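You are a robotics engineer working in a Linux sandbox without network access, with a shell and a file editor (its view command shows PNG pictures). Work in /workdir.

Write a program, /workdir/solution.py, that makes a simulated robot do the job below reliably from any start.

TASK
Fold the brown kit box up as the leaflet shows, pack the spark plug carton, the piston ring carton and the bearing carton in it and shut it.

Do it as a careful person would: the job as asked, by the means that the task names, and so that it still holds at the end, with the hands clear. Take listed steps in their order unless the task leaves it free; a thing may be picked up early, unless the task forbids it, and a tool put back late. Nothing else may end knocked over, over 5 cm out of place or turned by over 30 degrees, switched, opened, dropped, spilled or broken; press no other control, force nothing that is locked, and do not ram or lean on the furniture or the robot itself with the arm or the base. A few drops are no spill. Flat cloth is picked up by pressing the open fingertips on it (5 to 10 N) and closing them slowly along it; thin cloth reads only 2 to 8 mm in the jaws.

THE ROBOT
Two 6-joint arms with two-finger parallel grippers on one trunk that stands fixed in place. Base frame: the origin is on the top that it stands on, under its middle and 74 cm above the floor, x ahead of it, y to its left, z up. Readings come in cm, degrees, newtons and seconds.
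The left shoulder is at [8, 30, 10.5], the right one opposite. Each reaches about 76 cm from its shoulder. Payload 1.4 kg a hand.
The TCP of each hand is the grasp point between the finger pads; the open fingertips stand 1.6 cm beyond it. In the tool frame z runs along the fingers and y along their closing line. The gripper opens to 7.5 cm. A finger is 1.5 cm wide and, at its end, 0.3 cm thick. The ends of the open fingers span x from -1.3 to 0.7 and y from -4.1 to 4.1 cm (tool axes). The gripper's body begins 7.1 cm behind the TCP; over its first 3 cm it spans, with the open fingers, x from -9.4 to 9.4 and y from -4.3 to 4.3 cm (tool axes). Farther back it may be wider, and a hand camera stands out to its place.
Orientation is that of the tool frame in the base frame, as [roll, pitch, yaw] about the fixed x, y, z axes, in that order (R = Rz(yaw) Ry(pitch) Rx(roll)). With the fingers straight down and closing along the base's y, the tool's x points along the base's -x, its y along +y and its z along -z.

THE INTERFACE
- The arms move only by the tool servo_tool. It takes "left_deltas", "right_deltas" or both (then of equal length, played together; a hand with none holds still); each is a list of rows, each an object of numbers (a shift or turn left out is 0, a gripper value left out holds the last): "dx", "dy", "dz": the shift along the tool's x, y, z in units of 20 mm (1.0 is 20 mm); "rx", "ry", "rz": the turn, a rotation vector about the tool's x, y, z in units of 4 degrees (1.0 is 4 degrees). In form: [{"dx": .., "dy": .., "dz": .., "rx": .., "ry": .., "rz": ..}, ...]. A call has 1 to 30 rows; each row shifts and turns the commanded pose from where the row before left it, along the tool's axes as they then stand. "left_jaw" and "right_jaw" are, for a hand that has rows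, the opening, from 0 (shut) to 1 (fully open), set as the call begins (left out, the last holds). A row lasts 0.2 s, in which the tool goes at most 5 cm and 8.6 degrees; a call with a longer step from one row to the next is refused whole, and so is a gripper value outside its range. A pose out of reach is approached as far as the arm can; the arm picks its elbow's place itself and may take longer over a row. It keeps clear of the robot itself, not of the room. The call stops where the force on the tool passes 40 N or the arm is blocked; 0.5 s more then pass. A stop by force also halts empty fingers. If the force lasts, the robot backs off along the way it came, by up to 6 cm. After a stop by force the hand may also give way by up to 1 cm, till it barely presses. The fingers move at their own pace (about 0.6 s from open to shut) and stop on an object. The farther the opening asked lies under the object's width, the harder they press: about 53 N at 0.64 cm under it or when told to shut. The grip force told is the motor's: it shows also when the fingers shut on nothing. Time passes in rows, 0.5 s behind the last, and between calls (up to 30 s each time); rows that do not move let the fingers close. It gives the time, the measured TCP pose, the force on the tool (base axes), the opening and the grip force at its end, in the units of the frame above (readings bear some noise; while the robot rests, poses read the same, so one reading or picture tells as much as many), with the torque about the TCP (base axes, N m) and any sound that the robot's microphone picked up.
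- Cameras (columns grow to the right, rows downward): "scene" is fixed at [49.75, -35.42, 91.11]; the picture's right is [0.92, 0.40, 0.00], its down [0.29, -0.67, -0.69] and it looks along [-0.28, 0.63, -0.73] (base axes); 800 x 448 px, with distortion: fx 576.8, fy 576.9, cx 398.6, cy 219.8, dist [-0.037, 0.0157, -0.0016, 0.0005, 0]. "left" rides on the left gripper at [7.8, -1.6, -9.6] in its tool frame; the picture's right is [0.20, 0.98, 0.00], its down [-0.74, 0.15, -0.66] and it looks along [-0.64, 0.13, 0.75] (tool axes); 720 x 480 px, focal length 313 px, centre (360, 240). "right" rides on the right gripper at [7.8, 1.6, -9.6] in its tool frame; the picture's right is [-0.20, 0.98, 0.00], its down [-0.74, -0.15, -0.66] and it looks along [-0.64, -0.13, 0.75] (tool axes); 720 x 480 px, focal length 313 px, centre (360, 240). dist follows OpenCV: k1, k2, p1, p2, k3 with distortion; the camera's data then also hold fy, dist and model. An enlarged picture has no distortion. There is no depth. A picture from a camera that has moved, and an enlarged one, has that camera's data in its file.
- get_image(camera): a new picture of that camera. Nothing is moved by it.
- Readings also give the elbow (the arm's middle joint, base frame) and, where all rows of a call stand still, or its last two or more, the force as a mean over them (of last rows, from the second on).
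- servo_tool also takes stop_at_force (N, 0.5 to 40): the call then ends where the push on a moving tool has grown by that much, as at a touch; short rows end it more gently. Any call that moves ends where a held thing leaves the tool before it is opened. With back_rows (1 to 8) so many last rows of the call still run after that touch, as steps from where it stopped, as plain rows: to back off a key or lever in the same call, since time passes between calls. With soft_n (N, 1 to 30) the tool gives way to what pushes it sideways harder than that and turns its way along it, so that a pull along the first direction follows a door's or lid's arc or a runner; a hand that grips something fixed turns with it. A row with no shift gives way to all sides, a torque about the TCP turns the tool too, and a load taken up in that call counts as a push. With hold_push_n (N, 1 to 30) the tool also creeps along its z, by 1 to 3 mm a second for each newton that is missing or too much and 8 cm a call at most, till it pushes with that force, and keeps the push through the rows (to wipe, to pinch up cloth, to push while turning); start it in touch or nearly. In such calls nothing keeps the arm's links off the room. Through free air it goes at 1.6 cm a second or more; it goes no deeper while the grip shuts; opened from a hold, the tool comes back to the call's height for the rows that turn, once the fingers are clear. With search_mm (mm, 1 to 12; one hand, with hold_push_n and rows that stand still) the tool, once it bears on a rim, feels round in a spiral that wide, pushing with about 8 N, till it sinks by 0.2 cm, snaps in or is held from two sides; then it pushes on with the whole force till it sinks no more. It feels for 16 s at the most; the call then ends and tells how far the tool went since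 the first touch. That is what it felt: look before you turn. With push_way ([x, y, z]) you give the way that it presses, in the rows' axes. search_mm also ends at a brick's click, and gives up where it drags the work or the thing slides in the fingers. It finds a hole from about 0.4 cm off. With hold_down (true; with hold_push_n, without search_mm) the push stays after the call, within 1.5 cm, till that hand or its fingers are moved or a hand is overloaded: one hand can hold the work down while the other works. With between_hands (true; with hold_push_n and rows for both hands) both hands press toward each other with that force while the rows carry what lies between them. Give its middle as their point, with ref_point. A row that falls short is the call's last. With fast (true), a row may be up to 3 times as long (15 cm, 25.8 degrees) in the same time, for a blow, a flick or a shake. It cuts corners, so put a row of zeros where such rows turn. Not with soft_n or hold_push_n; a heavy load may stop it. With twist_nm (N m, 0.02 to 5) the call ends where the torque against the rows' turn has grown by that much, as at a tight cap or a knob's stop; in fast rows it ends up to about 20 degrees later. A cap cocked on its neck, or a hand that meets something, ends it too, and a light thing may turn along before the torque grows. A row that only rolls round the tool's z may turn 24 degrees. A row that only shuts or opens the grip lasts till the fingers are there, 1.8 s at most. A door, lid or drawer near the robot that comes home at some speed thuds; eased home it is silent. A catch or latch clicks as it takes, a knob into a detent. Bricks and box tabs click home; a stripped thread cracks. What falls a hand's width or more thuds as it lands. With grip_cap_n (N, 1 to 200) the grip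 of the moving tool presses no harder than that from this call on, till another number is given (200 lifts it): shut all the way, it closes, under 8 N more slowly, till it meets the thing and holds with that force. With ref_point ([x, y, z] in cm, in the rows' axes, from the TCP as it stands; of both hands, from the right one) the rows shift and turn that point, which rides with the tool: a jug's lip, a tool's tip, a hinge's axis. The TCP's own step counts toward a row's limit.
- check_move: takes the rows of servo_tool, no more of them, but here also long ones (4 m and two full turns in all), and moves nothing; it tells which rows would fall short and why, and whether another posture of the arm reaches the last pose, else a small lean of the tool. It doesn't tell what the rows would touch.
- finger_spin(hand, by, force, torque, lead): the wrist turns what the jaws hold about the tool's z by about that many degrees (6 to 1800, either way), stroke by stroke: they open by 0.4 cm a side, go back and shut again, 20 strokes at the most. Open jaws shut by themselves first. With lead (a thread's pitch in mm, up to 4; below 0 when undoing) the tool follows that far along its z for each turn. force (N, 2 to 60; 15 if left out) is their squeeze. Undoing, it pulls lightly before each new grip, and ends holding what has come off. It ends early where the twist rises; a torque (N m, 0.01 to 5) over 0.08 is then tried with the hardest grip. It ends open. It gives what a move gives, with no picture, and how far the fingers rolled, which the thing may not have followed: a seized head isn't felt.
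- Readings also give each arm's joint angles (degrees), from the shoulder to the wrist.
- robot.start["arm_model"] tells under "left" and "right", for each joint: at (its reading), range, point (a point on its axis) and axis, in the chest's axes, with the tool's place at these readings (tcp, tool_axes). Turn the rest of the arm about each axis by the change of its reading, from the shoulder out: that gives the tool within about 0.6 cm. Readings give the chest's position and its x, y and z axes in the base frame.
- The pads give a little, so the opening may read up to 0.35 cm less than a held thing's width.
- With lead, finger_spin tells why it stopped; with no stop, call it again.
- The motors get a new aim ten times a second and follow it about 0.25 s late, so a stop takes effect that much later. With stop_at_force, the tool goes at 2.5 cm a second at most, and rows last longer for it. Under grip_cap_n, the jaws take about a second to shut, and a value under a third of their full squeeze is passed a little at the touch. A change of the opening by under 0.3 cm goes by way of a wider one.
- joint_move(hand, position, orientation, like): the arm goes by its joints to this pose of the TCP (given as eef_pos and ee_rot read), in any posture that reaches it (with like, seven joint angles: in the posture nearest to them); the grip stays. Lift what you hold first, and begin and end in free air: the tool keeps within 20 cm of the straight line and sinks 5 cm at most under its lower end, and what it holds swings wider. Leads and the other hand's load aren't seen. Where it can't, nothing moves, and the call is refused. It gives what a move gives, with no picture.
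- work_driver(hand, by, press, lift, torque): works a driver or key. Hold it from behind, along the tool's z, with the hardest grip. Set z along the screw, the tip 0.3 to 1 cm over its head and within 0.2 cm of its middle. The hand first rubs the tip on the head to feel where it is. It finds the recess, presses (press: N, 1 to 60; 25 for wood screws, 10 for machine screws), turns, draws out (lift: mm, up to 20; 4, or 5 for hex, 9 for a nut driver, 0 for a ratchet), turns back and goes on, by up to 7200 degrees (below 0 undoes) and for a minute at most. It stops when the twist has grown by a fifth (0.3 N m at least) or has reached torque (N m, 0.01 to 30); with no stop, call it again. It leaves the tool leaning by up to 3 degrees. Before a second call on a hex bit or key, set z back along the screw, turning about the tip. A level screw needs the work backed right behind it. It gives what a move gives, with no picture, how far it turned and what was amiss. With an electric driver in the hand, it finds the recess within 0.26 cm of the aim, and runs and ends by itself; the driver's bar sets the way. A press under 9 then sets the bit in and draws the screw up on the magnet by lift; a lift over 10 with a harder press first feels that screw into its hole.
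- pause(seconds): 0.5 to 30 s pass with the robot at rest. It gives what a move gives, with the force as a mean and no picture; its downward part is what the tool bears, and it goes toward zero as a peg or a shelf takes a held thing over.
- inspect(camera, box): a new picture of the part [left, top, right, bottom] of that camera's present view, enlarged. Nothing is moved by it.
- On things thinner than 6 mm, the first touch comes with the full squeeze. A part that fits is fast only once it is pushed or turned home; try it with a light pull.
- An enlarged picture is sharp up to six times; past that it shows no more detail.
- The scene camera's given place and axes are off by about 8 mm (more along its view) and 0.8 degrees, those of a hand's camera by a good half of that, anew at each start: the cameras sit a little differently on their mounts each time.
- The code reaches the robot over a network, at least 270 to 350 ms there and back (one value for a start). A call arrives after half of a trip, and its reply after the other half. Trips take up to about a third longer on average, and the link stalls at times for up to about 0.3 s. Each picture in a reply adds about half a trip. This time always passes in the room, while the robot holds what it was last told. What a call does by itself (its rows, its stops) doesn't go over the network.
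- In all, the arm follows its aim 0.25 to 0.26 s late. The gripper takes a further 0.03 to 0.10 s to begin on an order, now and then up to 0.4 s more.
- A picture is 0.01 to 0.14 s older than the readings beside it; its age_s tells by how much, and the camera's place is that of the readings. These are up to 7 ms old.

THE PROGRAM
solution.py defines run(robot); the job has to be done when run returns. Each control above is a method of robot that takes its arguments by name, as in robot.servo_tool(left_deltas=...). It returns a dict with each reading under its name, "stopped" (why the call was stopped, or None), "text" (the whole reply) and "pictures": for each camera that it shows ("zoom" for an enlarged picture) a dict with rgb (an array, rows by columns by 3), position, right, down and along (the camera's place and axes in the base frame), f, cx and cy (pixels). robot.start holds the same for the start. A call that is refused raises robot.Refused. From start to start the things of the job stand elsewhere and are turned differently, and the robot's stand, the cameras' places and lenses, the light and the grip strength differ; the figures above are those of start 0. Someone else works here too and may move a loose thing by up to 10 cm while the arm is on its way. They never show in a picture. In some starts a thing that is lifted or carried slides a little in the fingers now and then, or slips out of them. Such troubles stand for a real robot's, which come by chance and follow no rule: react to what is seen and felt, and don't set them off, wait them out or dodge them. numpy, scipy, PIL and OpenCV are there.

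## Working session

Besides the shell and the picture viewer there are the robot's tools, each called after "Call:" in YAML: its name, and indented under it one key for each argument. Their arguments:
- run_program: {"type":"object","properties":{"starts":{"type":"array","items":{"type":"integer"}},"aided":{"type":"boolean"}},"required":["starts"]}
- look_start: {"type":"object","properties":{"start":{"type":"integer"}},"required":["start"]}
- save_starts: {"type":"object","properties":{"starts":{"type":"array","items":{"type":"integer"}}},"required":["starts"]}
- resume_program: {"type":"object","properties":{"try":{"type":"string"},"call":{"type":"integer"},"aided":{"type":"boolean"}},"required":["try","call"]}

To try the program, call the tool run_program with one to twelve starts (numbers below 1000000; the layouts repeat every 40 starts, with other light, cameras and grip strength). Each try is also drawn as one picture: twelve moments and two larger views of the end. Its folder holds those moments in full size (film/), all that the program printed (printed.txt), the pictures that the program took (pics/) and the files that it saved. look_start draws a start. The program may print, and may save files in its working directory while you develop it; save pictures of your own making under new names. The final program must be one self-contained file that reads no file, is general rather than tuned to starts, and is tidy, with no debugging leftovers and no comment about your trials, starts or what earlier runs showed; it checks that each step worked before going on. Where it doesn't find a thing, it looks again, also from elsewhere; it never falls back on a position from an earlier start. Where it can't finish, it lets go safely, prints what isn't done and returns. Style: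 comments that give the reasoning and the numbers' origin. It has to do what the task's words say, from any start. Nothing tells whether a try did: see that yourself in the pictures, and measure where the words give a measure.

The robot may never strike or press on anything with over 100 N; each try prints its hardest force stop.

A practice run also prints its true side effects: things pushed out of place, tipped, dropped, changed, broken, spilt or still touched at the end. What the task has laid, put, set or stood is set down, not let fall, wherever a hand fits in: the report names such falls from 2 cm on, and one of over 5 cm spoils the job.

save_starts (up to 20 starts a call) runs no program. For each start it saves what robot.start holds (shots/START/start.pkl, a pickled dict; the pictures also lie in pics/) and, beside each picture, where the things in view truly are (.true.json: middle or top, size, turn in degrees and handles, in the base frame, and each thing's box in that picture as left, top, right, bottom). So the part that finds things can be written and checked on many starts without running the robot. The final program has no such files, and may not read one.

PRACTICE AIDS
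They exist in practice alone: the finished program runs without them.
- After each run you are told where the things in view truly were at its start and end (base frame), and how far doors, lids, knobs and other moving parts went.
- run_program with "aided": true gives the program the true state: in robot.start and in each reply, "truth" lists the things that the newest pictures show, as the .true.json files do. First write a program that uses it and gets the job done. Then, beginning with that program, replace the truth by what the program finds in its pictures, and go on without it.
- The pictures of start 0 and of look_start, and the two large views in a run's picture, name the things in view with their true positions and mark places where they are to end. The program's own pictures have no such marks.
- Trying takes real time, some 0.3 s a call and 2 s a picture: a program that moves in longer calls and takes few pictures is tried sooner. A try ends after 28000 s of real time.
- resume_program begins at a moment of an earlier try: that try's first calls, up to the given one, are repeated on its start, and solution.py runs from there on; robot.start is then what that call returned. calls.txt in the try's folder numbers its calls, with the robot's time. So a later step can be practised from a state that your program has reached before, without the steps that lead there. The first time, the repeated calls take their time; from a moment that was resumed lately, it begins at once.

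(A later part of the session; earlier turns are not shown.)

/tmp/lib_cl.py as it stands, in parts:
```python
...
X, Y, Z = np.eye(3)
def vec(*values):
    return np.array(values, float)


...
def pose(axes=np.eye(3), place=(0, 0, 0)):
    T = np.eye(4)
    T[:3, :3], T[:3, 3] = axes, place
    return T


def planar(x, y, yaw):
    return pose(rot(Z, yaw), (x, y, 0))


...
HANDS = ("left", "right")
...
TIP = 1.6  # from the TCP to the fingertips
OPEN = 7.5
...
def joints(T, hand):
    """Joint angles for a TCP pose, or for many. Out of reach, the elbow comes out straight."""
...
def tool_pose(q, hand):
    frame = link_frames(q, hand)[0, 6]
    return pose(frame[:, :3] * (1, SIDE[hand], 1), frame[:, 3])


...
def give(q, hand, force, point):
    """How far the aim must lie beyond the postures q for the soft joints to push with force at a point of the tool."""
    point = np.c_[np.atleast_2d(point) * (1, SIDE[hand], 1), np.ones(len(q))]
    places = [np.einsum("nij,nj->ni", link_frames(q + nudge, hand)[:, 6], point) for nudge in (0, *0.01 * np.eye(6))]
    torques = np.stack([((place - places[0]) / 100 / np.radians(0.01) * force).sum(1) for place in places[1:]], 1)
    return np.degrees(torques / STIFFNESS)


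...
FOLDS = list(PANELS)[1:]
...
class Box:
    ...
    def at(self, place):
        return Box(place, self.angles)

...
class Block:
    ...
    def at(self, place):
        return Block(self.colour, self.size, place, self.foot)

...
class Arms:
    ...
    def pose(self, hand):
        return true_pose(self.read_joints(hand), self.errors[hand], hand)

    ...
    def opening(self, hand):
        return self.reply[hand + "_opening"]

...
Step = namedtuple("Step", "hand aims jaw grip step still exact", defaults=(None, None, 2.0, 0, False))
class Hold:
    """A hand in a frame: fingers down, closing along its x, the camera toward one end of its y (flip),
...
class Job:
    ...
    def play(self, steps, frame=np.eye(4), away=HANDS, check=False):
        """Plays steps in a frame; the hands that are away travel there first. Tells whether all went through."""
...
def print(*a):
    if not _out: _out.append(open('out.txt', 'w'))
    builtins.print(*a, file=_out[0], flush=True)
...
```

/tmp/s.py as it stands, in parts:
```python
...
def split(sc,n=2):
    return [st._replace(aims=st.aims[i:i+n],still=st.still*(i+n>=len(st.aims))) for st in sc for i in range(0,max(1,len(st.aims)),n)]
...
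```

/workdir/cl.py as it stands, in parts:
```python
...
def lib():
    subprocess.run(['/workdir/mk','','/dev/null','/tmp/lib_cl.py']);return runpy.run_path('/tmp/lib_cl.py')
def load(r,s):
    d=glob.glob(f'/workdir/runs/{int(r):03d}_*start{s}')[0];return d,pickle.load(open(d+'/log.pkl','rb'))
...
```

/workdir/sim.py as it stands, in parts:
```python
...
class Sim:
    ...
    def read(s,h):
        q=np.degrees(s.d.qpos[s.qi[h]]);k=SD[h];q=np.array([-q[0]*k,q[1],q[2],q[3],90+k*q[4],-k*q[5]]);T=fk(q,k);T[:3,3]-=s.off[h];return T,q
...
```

```bash
cd /workdir; python3 pu.py 58 '.lw' | cut -c1-190
```

```text
41 433 llw right -1 -10 0  | -1.8 1.1 dz-0.48 g0 a1 | -1.8 -0.4 dz-0.33 g4 a1 | -1.9 -0.5 dz-0.39 g16 a0 | -0.7 -2.0 dz2.56 g6 a44 ->19
41 445 llw right -1 0 0  | -1.9 1.1 dz-0.46 g0 a19 | -1.9 -0.1 dz-0.32 g8 a19 | -2.0 -0.3 dz-0.36 g14 a19 | -0.9 -2.3 dz2.41 g17 a60 ->27
41 504 rlw right 1 0 0  | -0.8 2.1 dz-0.24 g0 a0 | -0.8 0.3 dz-0.22 g20 a1 | -0.7 0.3 dz-0.21 g16 a1 | -0.1 -1.4 dz2.78 g5 a46 ->20
41 516 rlw right 1 0 -0.5  | -1.0 1.9 dz-0.27 g0 a20 | -1.1 -0.0 dz-0.22 g10 a20 | -1.0 0.1 dz-0.21 g10 a20 | -0.3 -1.9 dz2.51 g13 a67 ->33
43 451 llw right -1 0 0  | -1.8 1.1 dz-0.34 g0 a1 | -1.7 -0.2 dz-0.27 g5 a1 | -1.9 -0.5 dz-0.31 g16 a1 | -0.8 -2.1 dz2.56 g17 a45 ->21
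43 511 rlw right 1 0 0  | -1.1 1.8 dz-0.28 g0 a1 | -1.4 -0.1 dz-0.23 g4 a1 | -1.3 -0.0 dz-0.21 g16 a1 | -0.3 -1.7 dz2.76 g6 a47 ->22
45 445 rlw left 1 0 0  | -1.6 1.3 dz-0.36 g0 a0 | -1.0 -0.1 dz-0.21 g17 a2 | -1.1 -0.4 dz-0.24 g16 a2 | -0.3 -1.7 dz2.58 g10 a45 ->18
45 457 rlw left 1 0 -0.5  | -1.3 1.6 dz-0.33 g0 a18 | -1.5 -0.4 dz-0.27 g6 a19 | -1.7 -0.6 dz-0.34 g16 a19 | -0.7 -2.1 dz2.50 g6 a66 ->32
45 516 llw left -1 0 0  | -1.0 1.9 dz-0.24 g0 a1 | -1.2 0.7 dz-0.24 g4 a1 | -1.1 -0.0 dz-0.23 g9 a1 | -0.7 -1.8 dz2.93 g7 a50 ->22
48 463 rlw left 1 0 0  | -1.9 1.0 dz-0.34 g0 a0 | -1.5 -0.0 dz-0.21 g7 a1 | -1.8 -0.3 dz-0.29 g16 a0 | -2.2 -6.0 dz0.55 g0 a1 ->1
48 480 rlw left 1 0 -0.5  | -1.6 1.3 dz-0.36 g0 a1 | -1.4 0.2 dz-0.22 g10 a1 | -1.6 -0.0 dz-0.29 g10 a1 | -1.8 -3.3 dz2.38 g0 a19 ->19
48 540 llw left -1 0 0  | -1.3 1.6 dz-0.27 g0 a0 | -1.6 1.1 dz-0.23 g4 a0 | -1.6 0.5 dz-0.29 g0 a0 | -1.9 1.1 dz-0.28 g0 a0 ->0
48 553 llw left -1 0 -0.5  | -1.4 1.5 dz-0.25 g0 a0 | -1.5 -0.2 dz-0.23 g8 a1 | -1.5 -0.2 dz-0.22 g16 a1 | -0.9 -2.1 dz2.93 g7 a51 ->23
50 485 rlw left 1 0 0  | -0.9 2.1 dz-0.13 g0 a1 | -0.9 -0.5 dz-0.17 g11 a1 | -1.0 -0.5 dz-0.21 g11 a1 | -1.7 -4.0 dz1.67 g0 a10 ->10
50 497 rlw left 1 0 -0.5  | -0.5 2.4 dz-0.13 g0 a10 | -0.6 -0.4 dz-0.19 g10 a10 | -0.6 -0.5 dz-0.21 g10 a10 | -1.0 -2.3 dz2.54 g16 a53 ->23
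50 557 llw left -1 0 0  | -2.1 0.9 dz-0.40 g0 a1 | -1.9 0.5 dz-0.27 g8 a1 | -1.9 0.4 dz-0.24 g9 a1 | -2.1 -5.1 dz1.11 g0 a1 ->1
50 569 llw left -1 0 -0.5  | -1.9 1.0 dz-0.42 g0 a1 | -1.7 0.6 dz-0.27 g0 a1 | 6.9 6.3 dz3.09 g0 a1 | 6.9 6.3 dz3.09 g0 a1 ->1
50 579 llw left -1 0 0.5  | -1.2 1.6 dz-0.25 g0 a1 | -1.2 0.6 dz-0.24 g6 a1 | -1.2 0.2 dz-0.21 g12 a1 | -0.2 -1.6 dz2.68 g8 a46 ->24
52 462 llw right -1 0 0  | -1.7 1.2 dz-0.34 g0 a0 | -1.7 0.3 dz-0.26 g4 a0 | -1.9 -0.2 dz-0.34 g16 a0 | -2.4 -4.4 dz1.82 g0 a9 ->9
52 474 llw right -1 0 0.5  | -1.8 1.1 dz-0.37 g0 a9 | -0.7 -0.0 dz-0.13 g0 a11 | -0.6 -0.4 dz-0.16 g16 a11 | -0.5 -1.9 dz2.59 g12 a55 ->24
52 535 rlw right 1 0 0  | -1.2 1.8 dz-0.35 g0 a0 | -1.4 1.0 dz-0.23 g5 a0 | -1.4 0.6 dz-0.19 g9 a0 | -1.6 -5.0 dz0.80 g0 a1 ->2
52 550 rlw right 1 0 -0.5  | -1.4 1.5 dz-0.25 g0 a2 | -1.5 1.0 dz-0.21 g4 a1 | -1.4 0.3 dz-0.19 g10 a1 | -0.9 -2.1 dz2.97 g6 a50 ->23
53 416 rlw left 1 0 0  | -1.7 1.2 dz-0.31 g0 a0 | -1.7 -0.2 dz-0.27 g5 a0 | -2.0 -0.5 dz-0.37 g15 a0 | -1.8 -2.6 dz2.95 g7 a52 ->25
53 476 llw left -1 0 0  | -0.9 2.0 dz-0.24 g0 a1 | -1.1 1.7 dz-0.22 g5 a1 | -1.0 1.1 dz-0.21 g10 a1 | -1.2 -5.2 dz0.36 g0 a1 ->1
53 489 llw left -1 0 -0.5  | -1.2 1.8 dz-0.23 g0 a1 | -1.3 1.0 dz-0.22 g6 a1 | -1.2 0.2 dz-0.20 g10 a1 | -1.4 -2.2 dz3.21 g8 a56 ->25
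57 421 llw right -1 0 0  | -2.0 0.9 dz-0.38 g0 a0 | -1.7 -0.2 dz-0.26 g8 a0 | -2.1 -0.5 dz-0.36 g15 a0 | -1.5 -5.0 dz0.72 g0 a23 ->23
57 481 rlw right 1 0 0  | -1.2 1.7 dz-0.24 g0 a0 | -1.7 1.0 dz-0.23 g4 a1 | -1.6 0.4 dz-0.20 g10 a1 | -1.8 -5.1 dz0.95 g0 a1 ->1
57 496 rlw right 1 0 -0.5  | -1.5 1.5 dz-0.27 g0 a1 | -1.6 1.1 dz-0.24 g5 a1 | -1.6 0.8 dz-0.20 g10 a1 | -1.7 -5.7 dz0.38 g0 a1 ->1
57 510 rlw right 1 0 0.5  | -1.4 1.5 dz-0.27 g0 a1 | -1.5 1.1 dz-0.24 g4 a1 | -1.4 0.8 dz-0.22 g8 a1 | -1.6 -4.7 dz1.03 g0 a0 ->0
57 524 rlw right 1 10 0  | -1.3 1.6 dz-0.27 g0 a0 | -1.5 1.2 dz-0.25 g4 a1 | -1.4 0.9 dz-0.22 g9 a1 | -1.7 -4.8 dz1.07 g0 a1 ->1
57 538 rlw right 1 10 -0.5  | -1.3 1.7 dz-0.29 g0 a1 | -1.4 1.3 dz-0.26 g5 a1 | -1.3 1.1 dz-0.23 g9 a1 | -1.5 -4.6 dz1.12 g0 a1 ->1
57 552 rlw right 1 10 0.5  | -1.2 1.7 dz-0.30 g0 a1 | -1.4 1.1 dz-0.26 g6 a1 | -1.3 0.9 dz-0.23 g9 a1 | -1.8 -6.2 dz0.12 g0 a0 ->1
57 566 rlw right 1 -10 0.5  | -1.5 1.4 dz-0.34 g0 a1 | -1.6 0.7 dz-0.25 g4 a1 | -1.6 0.5 dz-0.25 g9 a1 | -1.8 -5.0 dz0.95 g0 a1 ->1
57 591 rlw right 1 -10 0  | -0.7 2.2 dz-0.22 g0 a1 | -1.2 0.6 dz-0.19 g6 a1 | -1.1 0.2 dz-0.17 g9 a1 | -0.7 -1.9 dz2.94 g6 a48 ->21
58 441 llw right -1 0 0  | -1.2 1.8 dz-0.29 g0 a0 | -1.1 0.1 dz-0.23 g7 a0 | -1.4 -0.2 dz-0.35 g15 a0 | -1.2 -2.2 dz2.94 g6 a52 ->22
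58 502 rlw right 1 0 0  | -1.4 1.5 dz-0.28 g0 a1 | -1.6 1.2 dz-0.24 g6 a1 | -1.4 1.2 dz-0.23 g10 a1 | -1.6 -5.1 dz0.75 g0 a1 ->1
58 517 rlw right 1 0 -0.5  | -1.2 1.7 dz-0.27 g0 a1 | -1.4 1.3 dz-0.26 g6 a1 | -1.4 1.1 dz-0.23 g10 a1 | -1.5 -4.4 dz1.18 g0 a1 ->1
58 531 rlw right 1 0 0.5  | -1.3 1.6 dz-0.27 g0 a1 | -1.4 1.3 dz-0.25 g5 a1 | -1.3 1.1 dz-0.23 g9 a1 | -1.5 -4.5 dz1.13 g0 a1 ->1
58 545 rlw right 1 -10 -0.5  | -1.1 1.8 dz-0.29 g0 a1 | -1.6 0.3 dz-0.23 g7 a1 | -1.4 0.1 dz-0.22 g10 a1 | -1.7 -5.3 dz0.70 g0 a2 ->2
58 559 rlw right 1 10 0  | -1.2 1.8 dz-0.28 g0 a2 | -1.6 0.8 dz-0.22 g6 a1 | -1.5 0.8 dz-0.21 g10 a1 | -1.7 -4.8 dz1.07 g0 a1 ->1
58 573 rlw right 1 10 -0.5  | -1.3 1.6 dz-0.27 g0 a1 | -1.5 1.1 dz-0.23 g7 a1 | -1.4 0.8 dz-0.21 g9 a1 | -1.5 -4.8 dz0.96 g0 a1 ->1
58 587 rlw right 1 10 0.5  | -1.3 1.7 dz-0.29 g0 a1 | -1.4 1.3 dz-0.23 g5 a1 | -1.3 1.2 dz-0.23 g9 a1 | -1.5 -5.0 dz0.74 g0 a1 ->1
58 612 rlw right 1 -10 0  | -1.2 1.7 dz-0.29 g0 a1 | -1.2 1.2 dz-0.19 g6 a1 | -1.0 1.3 dz-0.15 g10 a1 | -1.5 -6.0 dz0.00 g25 a1 ->1
58 625 rlw right 1 -10 0.5  | -1.3 1.7 dz-0.28 g0 a1 | -1.2 1.1 dz-0.26 g0 a1 | -2.0 -1.9 dz3.34 g0 a1 | -2.0 -1.9 dz3.34 g0 a1 ->1
58 646 rlw left -1 10 0  | -1.3 1.7 dz-0.22 g0 a1 | -1.4 1.0 dz-0.21 g4 a1 | -1.2 0.4 dz-0.18 g15 a1 | -1.3 -1.9 dz3.27 g7 a58 ->26
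60 423 llw right -1 0 0  | -1.4 1.6 dz-0.32 g0 a0 | -1.3 -0.1 dz-0.28 g8 a0 | -1.4 -0.2 dz-0.31 g14 a0 | -0.6 -1.7 dz2.73 g5 a46 ->20
60 506 rlw right 1 0 0  | -1.3 1.7 dz-0.24 g0 a1 | -1.4 0.5 dz-0.21 g4 a1 | -1.3 0.1 dz-0.19 g14 a1 | -1.1 -2.1 dz3.01 g5 a51 ->22
61 506 rlw left 1 10 0  | -1.8 1.1 dz-0.38 g0 a0 | -1.4 0.1 dz-0.25 g4 a0 | -1.5 -0.0 dz-0.27 g14 a0 | -2.2 -5.4 dz0.93 g0 a1 ->1
61 518 rlw left 1 10 -0.5  | -1.9 1.1 dz-0.34 g0 a1 | -2.2 -0.4 dz-0.25 g5 a1 | -2.3 -0.5 dz-0.29 g14 a1 | -2.6 -5.7 dz0.94 g0 a1 ->1
61 530 rlw left 1 0 0  | -2.2 0.7 dz-0.41 g0 a1 | -1.9 -0.2 dz-0.26 g6 a1 | -2.2 -0.5 dz-0.34 g14 a1 | -1.4 -2.5 dz2.79 g7 a48 ->25
61 590 llw left -1 -10 0.5  | -1.3 1.7 dz-0.24 g0 a1 | -1.5 1.1 dz-0.21 g5 a1 | -1.5 0.9 dz-0.21 g9 a1 | -1.6 -4.7 dz1.08 g0 a1 ->1
61 605 llw left -1 -10 0  | -1.3 1.6 dz-0.33 g0 a1 | -1.2 1.7 dz-0.35 g0 a1 | 3.2 3.5 dz3.03 g0 a1 | 7.5 4.2 dz3.84 g0 a1 ->1
61 614 llw left -1 -10 -0.5  | -1.5 1.4 dz-0.36 g0 a1 | -1.4 1.6 dz-0.40 g0 a1 | 3.0 3.3 dz3.01 g0 a1 | 7.5 4.2 dz3.81 g0 a1 ->1
61 623 llw left -1 0 0.5  | -1.6 1.3 dz-0.41 g0 a1 | -1.4 1.6 dz-0.45 g0 a1 | 3.1 3.4 dz3.03 g0 a1 | 7.6 4.4 dz3.81 g0 a1 ->1
61 643 llw left -1 0 0  | -1.1 1.8 dz-0.24 g0 a1 | -1.3 1.4 dz-0.23 g5 a1 | -1.5 1.5 dz-0.29 g0 a1 | 7.6 7.1 dz3.32 g0 a1 ->1
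61 655 llw left -1 0 -0.5  | -1.0 2.0 dz-0.23 g0 a1 | -1.1 1.0 dz-0.22 g5 a1 | -1.0 0.4 dz-0.21 g10 a1 | -1.2 -2.1 dz3.14 g6 a55 ->24
```

```bash
cd /workdir; python3 cl.py 58:58:502:512 58:43:511:520; ls x | tail; python3 - <<'E'
import pickle
L=pickle.load(open('/workdir/runs/058_start58/log.pkl','rb'))
for n in range(503,512):
    r=L['log'][n]['read'];print(n,L['log'][n]['name'],r['clock'],r['right_eef_pos'],r['right_ee_rot'],r['right_opening'],r['right_grasp_force'])
E
```

```text
58:58:502:512
  503 l [[9.4,-23.81,14.98],[11.11,-26.27,14.97]] z [-0.14,-0.09,-0.99] o 3.0 F [1,2,-1] T [0.01,0.05,0.03] g 0 q [-11,3,91,76,90,3]
  503 r [[-3.47,18.37,19.21],[-1.37,16.41,22.04]] z [0.33,-0.65,-0.69] o 4.03 F [0,0,0] T [0.03,0.01,0.04] g 0 q [18,-3,97,69,44,8]
  504 r [[6.97,19.89,8.3],[14.44,19.87,7.76]] z [-0.07,0.01,-1] o 7.49 F [-2,-1,1] T [0.03,-0.01,-0.09] g 0 q [71,7,104,70,92,6]
  506 r [[6.92,19.77,2.79],[14.38,19.71,2.24]] z [-0.07,-0,-1] o 7.49 F [0,0,1] T [0.03,0,0.01] g 0 q [72,9,113,57,92,6]
  507 r [[7.13,19.78,0.26],[14.58,19.77,-0.02]] z [-0.04,0,-1] o 7.45 F [-5,-0,29] T [0.02,-0.93,-0.01] g 0 q [71,11,117,52,90,5]
  508 r [[7.07,19.85,0.21],[14.32,19.8,-0.03]] z [-0.03,0,-1] o 7.26 F [3,-2,27] T [0.13,0.42,0.03] g 6 q [70,11,117,51,90,5]
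  509 r [[7.14,20.1,-0.17],[14.4,20.04,-0.41]] z [-0.03,0.02,-1] o 7.26 F [2,1,35] T [0.06,0.44,0.07] g 6 q [71,12,117,51,90,5]
  510 r [[7.19,20.1,-0.18],[14.33,20.05,-0.4]] z [-0.03,0.02,-1] o 7.14 F [2,-1,35] T [0.09,0.53,0.03] g 10 q [71,12,117,51,90,5]
  511 r [[7.04,19.66,0.19],[8.09,19.68,0.94]] z [0.58,-0,-0.81] o 1.29 F [-4,0,28] T [0.02,0.07,0.01] g 0 q [44,22,111,61,55,-27]
  512 r [[7.29,19.73,0.52],[13.72,19.64,4.35]] z [0.51,-0.02,-0.86] o 7.49 F [-2,-2,5] T [0.02,0.1,0.03] g 0 q [51,15,114,59,58,-15]
58:43:511:520
  512 l [[10.07,-24.2,15.99],[11.72,-26.69,16.02]] z [-0.16,-0.12,-0.98] o 2.99 F [1,1,-2] T [-0.01,-0,0.1] g 0 q [-10,2,91,78,90,-2]
  512 r [[-17.76,40.63,14.94],[-16.82,36.74,14.96]] z [-0.16,-0.04,-0.99] o 4.0 F [1,0,0] T [-0.01,0.01,0.01] g 0 q [-10,2,93,75,90,-3]
  513 l [[10.11,-24.21,15.99],[11.76,-26.7,16.02]] z [-0.16,-0.12,-0.98] o 2.99 F [0,1,-0] T [0.03,-0.02,0.04] g 0 q [-10,2,91,78,90,-2]
  513 r [[7.29,20.42,9.3],[14.78,20.4,8.9]] z [-0.05,0.02,-1] o 7.5 F [-1,1,-2] T [-0.03,-0,0] g 0 q [71,6,103,72,92,2]
  515 r [[7.38,20.11,3.84],[14.87,20.08,3.44]] z [-0.05,0.01,-1] o 7.5 F [-1,-1,2] T [0.01,0.03,-0.01] g 0 q [71,8,113,59,92,2]
  516 r [[7.64,20.34,0.32],[15.08,20.3,0.04]] z [-0.04,0.01,-1] o 7.45 F [-4,0,20] T [-0.08,-0.7,-0.06] g 0 q [71,10,118,51,91,2]
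  517 r [[7.96,20.32,0.29],[13.86,20.3,0.06]] z [-0.04,0.01,-1] o 5.91 F [1,1,19] T [-0.04,0.17,-0.05] g 4 q [70,10,118,52,91,1]
  518 r [[8.08,20.54,0.03],[13.89,20.51,-0.18]] z [-0.04,0.02,-1] o 5.82 F [2,-1,29] T [-0,0.83,0.06] g 5 q [71,11,119,51,91,1]
  519 r [[8.08,20.51,0.03],[13.88,20.48,-0.18]] z [-0.04,0.02,-1] o 5.8 F [2,1,29] T [0.03,0.7,0.05] g 16 q [70,11,118,51,91,1]
  520 r [[8.56,20.26,0.2],[11.67,20.25,2.96]] z [0.66,0.01,-0.75] o 4.16 F [5,0,22] T [0.03,0.07,-0.02] g 6 q [45,23,111,64,51,-31]
roll2.py
roll3.py
scoop.py
shut.py
shut2.py
side.py
sv.py
t.py
tip.py
trace.py
503 servo_tool 1322.5 [27.63, -10.09, 21.87] [133.1, 10.6, -167.7] 4.03 0.0
504 servo_tool 1325.9 [14.28, -5.67, 9.83] [-178.0, 0.1, -114.4] 7.49 0.0
505 get_image 1325.9 [14.28, -5.67, 9.83] [-178.0, 0.1, -114.4] 7.49 0.0
506 servo_tool 1328.3 [14.3, -5.45, 4.32] [-177.9, 0.6, -114.7] 7.49 0.1
507 servo_tool 1331.4 [14.12, -5.36, 1.94] [-180.0, 0.3, -114.3] 7.45 0.1
508 servo_tool 1334.0 [14.25, -5.47, 1.91] [179.8, 0.3, -114.6] 7.26 6.5
509 servo_tool 1335.3 [14.08, -5.64, 1.53] [179.7, -0.5, -114.7] 7.26 6.5
510 servo_tool 1336.7 [14.09, -5.65, 1.53] [179.7, -0.5, -114.7] 7.14 10.5
511 servo_tool 1340.2 [18.13, -7.05, 2.13] [142.6, 1.5, -114.1] 1.29 0.0
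```

```bash
cd /workdir; cat > x/jaw.py <<'E'

def exp(s, a, j):
    h, flip = 'right', 1
    hold = Hold(planar(14.2, -6.4, -114.4 + 90), flip)
    if abs(joints(hold.at(0, 0, 3).pose, h)[5]) > 60: hold = Hold(planar(14.2, -6.4, -114.4 - 90), flip)
    def pressed(opening, force, share):
        aim = hold.at(-3.75, 0, -0.25, 0.7, -opening / 2, -force * Z)
        return aim._replace(point=vec(0, (share - 0.5) * opening * flip, TIP))
    def st(): r = s.last; return '%.2f/%.0f/F%.0f' % (r[h + '_opening'], r[h + '_grasp_force'], np.linalg.norm(r[h + '_contact_force']))
    away = HANDS
    for force, jaw, cap in [(F, jw, c) for F in (24, 18, 12) for jw, c in ((0, 7), (0, 15), (0, 25), (5.8, 7), (5.8, 15), (5.8, 25), (5.8, 200))]:
        o = [force, jaw, cap]
        j.play([Step(h, [hold.at(-3.75, 0, 3, 0.7, -OPEN / 2)], jaw=OPEN, grip=200), Step(h, [hold.at(-3.75, 0, 0, 0.7, -OPEN / 2), pressed(OPEN, force, .35)], step=1, still=1)], away=away); away = (); o += [st()]
        if j.play([Step(h, [pressed(5.8, force, .35)], jaw=jaw, grip=cap, still=2)], away=()):
            o += [st()]
            j.play([Step(h, [], still=6)], away=()); o += [st()]
            j.play([Step(h, [], jaw=0, grip=7, still=4)], away=()); o += [st()]
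        print(s.n, *o)
        j.play([Step(h, [hold.at(-3.75, 0, 2, 0.7, -a.opening(h) / 2)])], away=())
E
./mk 'last=-1' x/jaw.py
```

```text
(no output)
```

Call:
run_program:
  starts: [0]
  aided: true

```text
start 0: the program ran to its end; ended at 321 s after 129 calls; force stops 1, the hardest at 40 N; side effects: none; picture: runs/059_start0/film.png
truly, at the start (base frame, cm): brown kit box middle [22.0, 22.9, 0.2], turned 112.0 degrees; spark plug carton middle [17.4, 61.5, 1.5], turned 41.0 degrees; brown kit box inside top [21.9, 22.8, 0.3], turned 112.0 degrees; piston ring carton middle [22.5, 55.7, 1.3], turned 41.0 degrees; bearing carton middle [28.1, 49.3, 1.4], turned 41.0 degrees; brown kit box inner wall middle [36.4, 28.7, 0.2], turned to -0.0 degrees (shut 90.0, open 0.0); brown kit box wall top middle [33.7, 27.6, 0.2], turned to -0.0 degrees (shut 90.0, open 0.0); brown kit box front wall middle [30.9, 26.4, 0.2], turned to -0.0 degrees (shut 90.0, open 0.0); brown kit box left front ear middle [35.2, 15.5, 0.2], turned to -0.0 degrees (shut 90.0, open 0.0); brown kit box right front ear middle [26.4, 37.4, 0.2], turned to -0.0 degrees (shut 90.0, open 0.0); brown kit box left side middle [26.4, 11.9, 0.2], turned to -0.0 degrees (shut 90.0, open 0.0); brown kit box right side middle [17.6, 33.8, 0.2], turned to -0.0 degrees (shut 90.0, open 0.0); brown kit box back wall middle [13.1, 19.3, 0.2], turned to -0.0 degrees (shut 90.0, open 0.0); brown kit box left back ear middle [17.6, 8.4, 0.2], turned to 0.0 degrees (shut 90.0, open 0.0); spares tray middle [22.8, 55.4, 0.5], turned 41.0 degrees; brown kit box right back ear middle [8.8, 30.3, 0.2], turned to 0.0 degrees (shut 90.0, open 0.0)
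truly, at the end (base frame, cm): brown kit box middle [22.0, 22.9, 0.2], turned 112.0 degrees; spark plug carton middle [17.4, 61.5, 1.5], turned 41.0 degrees; brown kit box inside top [21.9, 22.8, 0.3], turned 112.0 degrees; piston ring carton middle [22.5, 55.7, 1.3], turned 41.0 degrees; bearing carton middle [28.1, 49.3, 1.4], turned 41.0 degrees; brown kit box inner wall middle [36.4, 28.7, 0.2], turned to -0.0 degrees (shut 90.0, open 0.0); brown kit box wall top middle [33.7, 27.6, 0.2], turned to -0.0 degrees (shut 90.0, open 0.0); brown kit box right front ear middle [26.4, 37.4, 0.2], turned to -0.0 degrees (shut 90.0, open 0.0); brown kit box front wall middle [30.9, 26.4, 0.2], turned to -0.0 degrees (shut 90.0, open 0.0); brown kit box right side middle [17.6, 33.8, 0.2], turned to -0.0 degrees (shut 90.0, open 0.0); brown kit box left front ear middle [35.2, 15.5, 0.2], turned to -0.0 degrees (shut 90.0, open 0.0); spares tray middle [22.8, 55.4, 0.5], turned 41.0 degrees; brown kit box left side middle [26.4, 11.9, 0.2], turned to -0.0 degrees (shut 90.0, open 0.0); brown kit box right back ear middle [8.8, 30.3, 0.2], turned to 0.0 degrees (shut 90.0, open 0.0); brown kit box back wall middle [13.1, 19.3, 0.2], turned to -0.0 degrees (shut 90.0, open 0.0); brown kit box left back ear middle [17.6, 8.4, 0.2], turned to 0.0 degrees (shut 90.0, open 0.0)
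truly, parts that move: brown kit box inner wall turns from 90 (shut) to 0 (open) degrees: -0 at the start, -0 to -0 on the way, -0 at the end; brown kit box wall top turns from 90 (shut) to 0 (open) degrees: -0 at the start, -0 to -0 on the way, -0 at the end; brown kit box front wall turns from 90 (shut) to 0 (open) degrees: -0 at the start, -0 to -0 on the way, -0 at the end; brown kit box left front ear turns from 90 (shut) to 0 (open) degrees: -0 at the start, -0 to -0 on the way, -0 at the end; brown kit box right front ear turns from 90 (shut) to 0 (open) degrees: -0 at the start, -0 to -0 on the way, -0 at the end; brown kit box left side turns from 90 (shut) to 0 (open) degrees: -0 at the start, -0 to -0 on the way, -0 at the end; brown kit box right side turns from 90 (shut) to 0 (open) degrees: -0 at the start, -0 to -0 on the way, -0 at the end; brown kit box back wall turns from 90 (shut) to 0 (open) degrees: -0 at the start, -0 to -0 on the way, -0 at the end
```

```bash
cd /workdir; cut -c1-200 runs/059_start0/out.txt
```

```text
6 24 0 7 7.44/0/F30 6.94/6/F28 6.94/6/F30 6.94/5/F30
12 24 0 15 7.44/0/F30 7.10/10/F30 6.84/10/F29 6.82/9/F30
18 24 0 25 7.44/0/F30 6.07/8/F29 3.91/12/F29 3.36/11/F29
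24 24 5.8 7 7.44/0/F30 6.79/6/F29 6.79/6/F28 6.79/5/F29
30 24 5.8 15 7.44/0/F31 7.03/11/F29 7.01/11/F29 6.98/9/F29
36 24 5.8 25 7.44/0/F29 6.17/8/F30 5.98/12/F29 4.90/10/F29
42 24 5.8 200 7.39/0/F30 5.93/6/F30 5.90/6/F30 5.50/8/F30
48 18 0 7 7.44/0/F26 6.96/9/F25 6.96/9/F26 6.94/8/F25
54 18 0 15 7.39/0/F25 6.91/9/F24 6.65/10/F25 6.62/9/F24
60 18 0 25 7.42/0/F27 5.95/10/F18 3.31/9/F26 2.64/9/F25
66 18 5.8 7 7.44/0/F26 6.72/10/F20 6.55/8/F25 6.53/6/F26
72 18 5.8 15 7.44/0/F27 7.15/9/F25 6.72/9/F26 6.67/7/F25
78 18 5.8 25 7.44/0/F27 6.24/8/F26 5.95/6/F26 5.93/5/F27
  ! 82 ['stopped in row 2 (right hand): the force on the tool passed its limit at 40 N (the readings are from after the stop); the commanded pose is now the measured one']
Backing off: stopped in row 2 (right hand): the force on the tool passed its limit at 40 N (the readings are from after the stop); the commanded pose is now the measured one
83 18 5.8 200 7.44/0/F27
89 12 0 7 7.44/0/F22 6.94/6/F21 6.91/5/F20 6.91/4/F21
95 12 0 15 7.44/0/F22 6.26/0/F21 4.46/8/F20 4.03/7/F19
101 12 0 25 7.42/0/F21 5.90/6/F19 2.93/8/F20 2.47/8/F21
107 12 5.8 7 7.44/0/F21 6.86/5/F21 6.60/7/F20 6.55/5/F20
113 12 5.8 15 7.42/0/F22 6.22/4/F16 5.95/8/F21 5.95/6/F21
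119 12 5.8 25 7.46/0/F22 5.98/8/F21 5.95/8/F22 5.93/7/F21
125 12 5.8 200 7.44/0/F22 5.76/0/F20 5.74/0/F21 5.52/4/F21
DONE
END clock 320 iw=-0 wt=-0 fw=-0 lfe=-0 rfe=-0 ls=-0 rs=-0 bw=-0 lbe=0 rbe=0 llw=0 lid=-0 lf=0
```

```bash
cd /workdir; cat > pf2.py <<'E'
from cl import *
import re
globals().update({k:v for k,v in lib().items() if not k.startswith('__') and k!='print'})
N={''.join(w[0] for w in n.split()):n for n in FOLDS};rows=[]
for f in sorted(glob.glob(f'runs/{int(sys.argv[1]):03d}_*/out.txt')):
    st=re.findall(r"\d+",f)[1];d,L=load(sys.argv[1],st);log=L["log"]
    for m in re.finditer(r'(\d+) > pinch_up (\w+) (\w+) (\S+) (\S+) (\S+)',open(f).read()):
        n,name,h=int(m[1])-L['call'],N[m[2]],m[3]
        i=next((i for i in range(n+1,n+12) if log[i]['name']=='get_image'),None)
        r=log[i+2]['read'];q=joints(pose(Rotation.from_euler('xyz',r[h+'_ee_rot'],degrees=True).as_matrix(),r[h+'_eef_pos']),h)
        K=1/(tool_pose(q,h)-tool_pose(q+give(q[None],h,-Z[None],TIP*Z)[0],h))[2,3]
        F=[log[i+k]['read'][h+'_contact_force'][2] for k in (2,3,5,6)]
        if F[2]>10: rows.append((K,*F))
R=np.array(rows)
for lo,hi in ((0,3),(3,4),(4,5),(5,6),(6,8),(8,10),(10,12),(12,99)):
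    r=R[(R[:,0]>=lo)&(R[:,0]<hi)]
    if len(r): print(lo,hi,len(r),'mean',r[:,1:].mean(0).round(),'sd',r[:,1:].std(0).round(1),'min',r[:,1:].min(0),'max',r[:,1:].max(0))
E
python3 pf2.py 58; python3 pu.py 58 'lf|iw|.s' | awk '{print}' | cut -c1-170 | grep -v -- '->[23][0-9]$'
```

```text
3 4 20 mean [20. 19. 29. 23.] sd [1.3 1.5 0.8 6.1] min [17.6 16.6 27.2 -1. ] max [22.3 22.2 30.9 28.6]
4 5 20 mean [20. 19. 29. 24.] sd [1.2 1.4 0.9 3.1] min [18.1 17.1 27.4 17.7] max [22.5 22.8 30.9 29.4]
5 6 22 mean [23. 22. 30. 25.] sd [2.5 2.5 2.2 3.2] min [18.8 18.6 27.6 17.9] max [27.3 27.4 35.5 29.8]
6 8 37 mean [25. 24. 32. 26.] sd [3.  3.  2.6 2.4] min [19.7 18.1 27.2 19.2] max [29.7 27.6 36.2 29.7]
8 10 21 mean [23. 21. 30. 24.] sd [2.2 2.4 2.3 5.8] min [20.  18.7 27.5  1.1] max [26.8 26.8 35.8 29.5]
10 12 3 mean [22. 21. 30. 23.] sd [1.2 1.2 0.9 2.7] min [21.  20.1 28.8 20.1] max [23.7 22.9 30.8 26.7]
41 75 ls right -1 0 -3  | -1.4 0.7 dz-0.26 g0 a0 | -1.5 0.4 dz-0.25 g5 a0 | -1.5 -0.1 dz-0.21 g9 a0 | -0.9 -3.3 dz2.50 g0 a16 ->16
41 135 iw left 1 0 0  | -1.4 1.0 dz-0.27 g0 a0 | -1.5 0.6 dz-0.26 g4 a0 | -1.5 0.0 dz-0.23 g14 a0 | -1.2 -2.0 dz3.51 g4 a36 ->13
41 171 rs right 1 0 0  | -1.3 0.8 dz-0.30 g0 a0 | -0.5 -0.1 dz-0.23 g17 a2 | -0.3 -0.3 dz-0.24 g17 a1 | -0.3 -1.8 dz3.14 g14 a44 ->17
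41 409 lf right -1 0 0  | -1.4 1.5 dz-0.24 g0 a0 | -1.3 -0.0 dz-0.18 g12 a1 | -1.1 -0.0 dz-0.13 g17 a1 | -0.1 -2.4 dz1.98 g0 a17 ->17
43 70 rs left 1 -10 0  | -1.2 0.9 dz-0.17 g0 a0 | -0.9 -0.1 dz-0.11 g15 a1 | -0.3 0.0 dz-0.00 g17 a2 | -0.5 -2.2 dz3.24 g10 a45 ->18
43 130 iw right -1 0 0  | -1.7 0.7 dz-0.31 g0 a0 | -1.7 -0.0 dz-0.28 g8 a0 | -1.7 -0.1 dz-0.28 g16 a0 | -1.2 -3.6 dz2.08 g0 a4 ->4
43 143 iw right -1 0 -1.8  | -1.3 1.0 dz-0.31 g0 a4 | -1.5 -0.1 dz-0.28 g6 a5 | -1.5 -0.1 dz-0.27 g16 a5 | -0.7 -1.9 dz3.30 g10 a45 ->18
43 155 ls left -1 10 0  | -1.2 1.0 dz-0.28 g0 a1 | -1.0 -0.1 dz-0.25 g2 a1 | -1.0 -0.1 dz-0.29 g14 a1 | -0.3 -2.2 dz2.73 g0 a15 ->15
43 427 lf right -1 10 0  | -1.3 1.6 dz-0.25 g0 a0 | -0.7 0.1 dz-0.08 g18 a2 | -0.2 0.2 dz0.00 g17 a2 | -0.2 -1.7 dz2.77 g14 a46 ->19
45 147 iw left -1 0 0  | -1.3 1.1 dz-0.29 g0 a0 | -1.4 -0.2 dz-0.26 g9 a0 | -1.5 -0.3 dz-0.30 g9 a-0 | -1.1 -2.2 dz3.28 g15 a36 ->12
48 120 iw left -1 0 0  | -1.4 0.9 dz-0.32 g0 a-0 | -1.5 -0.2 dz-0.26 g7 a0 | -1.6 -0.3 dz-0.32 g16 a-0 | -0.9 -2.0 dz3.25 g14 a39 ->14
48 425 lf left 1 0 0  | -1.0 2.0 dz0.01 g0 a0 | -0.5 -0.0 dz0.06 g0 a2 | -0.1 0.1 dz0.08 g16 a2 | -0.6 -5.1 dz0.00 g0 a2 ->1
48 439 lf left 1 0 -3  | -1.1 1.9 dz-0.04 g0 a1 | -1.0 -0.1 dz-0.09 g9 a2 | -1.0 -0.1 dz-0.07 g16 a2 | -1.2 -4.0 dz1.34 g0 a13 ->13
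50 136 iw left -1 0 0  | -1.4 1.0 dz-0.30 g0 a0 | -1.5 0.0 dz-0.29 g5 a0 | -1.5 -0.1 dz-0.30 g17 a-0 | -0.9 -2.0 dz3.28 g6 a38 ->15
50 441 lf left 1 0 0  | -0.6 2.4 dz0.04 g0 a0 | -0.2 0.2 dz-0.02 g16 a1 | 0.1 0.3 dz0.03 g16 a2 | -0.3 -4.8 dz0.00 g31 a1 ->1
50 453 lf left 1 0 -3  | -0.4 2.6 dz0.04 g0 a1 | -0.5 0.1 dz-0.08 g9 a1 | -0.4 0.2 dz-0.06 g17 a1 | -0.2 -4.7 dz0.00 g46 a3 ->3
50 464 lf left 1 10 3  | -1.7 1.2 dz-0.30 g0 a3 | -1.6 0.8 dz-0.17 g6 a3 | -1.2 1.7 dz-0.11 g0 a3 | -12.3 -10.0 dz0.25 g0 a3 ->3
52 72 ls right -1 0 0  | -1.3 0.8 dz-0.23 g0 a0 | -1.6 0.4 dz-0.23 g4 a0 | -1.5 0.0 dz-0.30 g0 a0 | -1.7 0.4 dz-0.30 g0 a0 ->0
52 85 ls right -1 0 -3  | -1.0 1.2 dz-0.23 g0 a0 | -1.1 0.6 dz-0.21 g5 a0 | -1.0 0.0 dz-0.18 g15 a0 | -0.1 -1.8 dz3.25 g16 a45 ->16
52 146 iw left 1 0 0  | -1.2 1.2 dz-0.30 g0 a-0 | -1.5 0.3 dz-0.29 g5 a-0 | -1.5 -0.3 dz-0.28 g11 a0 | -1.0 -3.5 dz1.87 g0 a2 ->2
52 158 iw left 1 0 -1.8  | -1.3 1.1 dz-0.29 g0 a2 | -1.5 -0.2 dz-0.28 g5 a2 | -1.5 -0.3 dz-0.26 g16 a2 | -0.7 -1.9 dz2.97 g7 a30 ->10
52 438 lf right -1 0 0  | -0.9 2.0 dz0.06 g0 a0 | -0.9 -0.0 dz-0.01 g6 a1 | -0.8 0.1 dz0.02 g15 a1 | -1.1 -5.6 dz0.00 g43 a2 ->1
52 450 lf right -1 0 3  | -0.7 2.4 dz0.02 g0 a1 | -0.8 0.0 dz-0.08 g7 a2 | -0.7 0.1 dz-0.06 g16 a1 | -0.2 -1.7 dz2.77 g16 a46 ->19
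53 128 iw left 1 0 0  | -1.5 0.9 dz-0.26 g0 a-0 | -1.7 0.5 dz-0.25 g4 a0 | -1.7 -0.1 dz-0.23 g10 a0 | -0.9 -2.0 dz3.35 g14 a40 ->15
53 153 rs right 1 0 -3  | -1.3 0.8 dz-0.33 g0 a1 | -1.3 0.1 dz-0.27 g4 a1 | -1.5 -0.4 dz-0.27 g10 a0 | -1.6 -3.3 dz2.82 g0 a17 ->17
53 176 rs left 1 -10 0  | -1.5 0.7 dz-0.23 g0 a17 | -1.7 -0.3 dz-0.21 g6 a17 | -1.5 -0.4 dz-0.27 g0 a18 | -1.7 0.4 dz-0.29 g0 a18 ->18
57 66 ls left 1 0 0  | -1.6 0.5 dz-0.27 g0 a0 | -1.8 0.1 dz-0.26 g5 a0 | -1.6 0.6 dz-0.29 g0 a0 | 6.0 3.9 dz1.80 g0 a0 ->0
57 115 iw right 1 0 0  | -1.4 1.0 dz-0.31 g0 a-0 | -1.5 0.0 dz-0.27 g4 a-0 | -1.5 -0.2 dz-0.31 g11 a0 | -1.2 -2.1 dz3.08 g9 a27 ->7
57 138 iw right 1 0 -1.8  | -1.6 0.8 dz-0.30 g0 a7 | -1.7 -0.1 dz-0.27 g8 a7 | -1.8 -0.2 dz-0.30 g15 a7 | -0.8 -2.1 dz2.89 g10 a37 ->13
57 395 lf right -1 0 0  | -1.0 2.0 dz-0.04 g0 a0 | -1.1 0.1 dz-0.08 g5 a0 | -0.9 0.3 dz-0.05 g14 a0 | -1.3 -5.8 dz0.00 g0 a1 ->1
58 71 ls right -1 0 0  | -1.4 0.8 dz-0.26 g0 a0 | -1.6 0.4 dz-0.25 g5 a0 | -1.6 0.0 dz-0.33 g0 a0 | -1.5 0.5 dz-0.28 g0 a0 ->0
58 121 iw left 1 0 0  | -1.7 0.7 dz-0.30 g0 a0 | -1.9 -0.1 dz-0.28 g5 a0 | -1.9 -0.2 dz-0.27 g13 a0 | -1.8 -2.4 dz3.62 g8 a36 ->12
58 146 rs right 1 0 -3  | -1.1 1.0 dz-0.31 g0 a1 | -1.2 0.4 dz-0.30 g5 a1 | -0.9 0.1 dz-0.29 g0 a0 | -1.5 0.5 dz-0.43 g0 a0 ->0
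58 159 rs right 1 10 0  | -1.2 0.7 dz-0.31 g0 a0 | -1.2 0.1 dz-0.25 g6 a0 | -1.2 0.0 dz-0.28 g11 a0 | -1.6 -2.9 dz3.12 g0 a18 ->18
60 130 iw right 1 0 0  | -1.3 1.1 dz-0.31 g0 a-0 | -1.4 0.0 dz-0.28 g8 a0 | -1.5 -0.1 dz-0.30 g14 a0 | -0.8 -1.9 dz3.29 g13 a34 ->12
60 142 iw right 1 0 -1.8  | -1.4 1.0 dz-0.31 g0 a12 | -1.4 0.1 dz-0.27 g5 a12 | -1.6 -0.3 dz-0.30 g14 a11 | -0.4 -1.9 dz2.83 g11 a48 ->19
60 164 rs left -1 10 -3  | -1.1 1.0 dz-0.22 g0 a1 | -1.2 0.3 dz-0.17 g3 a1 | -0.7 0.3 dz-0.14 g13 a1 | -0.2 -1.8 dz3.24 g9 a45 ->18
60 411 lf right -1 10 3  | -1.4 1.6 dz-0.21 g0 a0 | -0.9 -0.1 dz-0.11 g0 a1 | -0.7 0.0 dz-0.08 g13 a1 | -0.6 -2.0 dz2.76 g13 a46 ->18
61 67 ls left 1 0 0  | -1.4 0.7 dz-0.26 g0 a0 | -1.4 0.5 dz-0.25 g5 a0 | -1.6 0.0 dz-0.33 g0 a0 | -1.7 0.5 dz-0.29 g0 a0 ->0
61 127 iw left 1 0 0  | -1.5 0.8 dz-0.24 g0 a0 | -1.7 0.1 dz-0.22 g6 a0 | -1.6 0.2 dz-0.19 g14 a0 | -1.3 -4.0 dz1.74 g0 a7 ->7
61 149 iw left 1 0 -1.8  | -1.3 1.0 dz-0.23 g0 a7 | -1.5 0.2 dz-0.23 g6 a7 | -1.4 0.2 dz-0.21 g15 a8 | -0.4 -1.7 dz3.04 g4 a43 ->17
61 470 lf left 1 0 -3  | -0.3 2.7 dz0.12 g0 a0 | -0.3 0.3 dz0.01 g8 a0 | -0.1 0.4 dz0.04 g14 a0 | -0.6 -5.1 dz0.00 g0 a2 ->1
61 482 lf left 1 10 0  | -0.3 2.7 dz0.07 g0 a1 | -0.3 0.3 dz-0.03 g8 a1 | -0.2 0.4 dz-0.01 g15 a1 | -0.7 -5.2 dz0.00 g18 a4 ->4
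```

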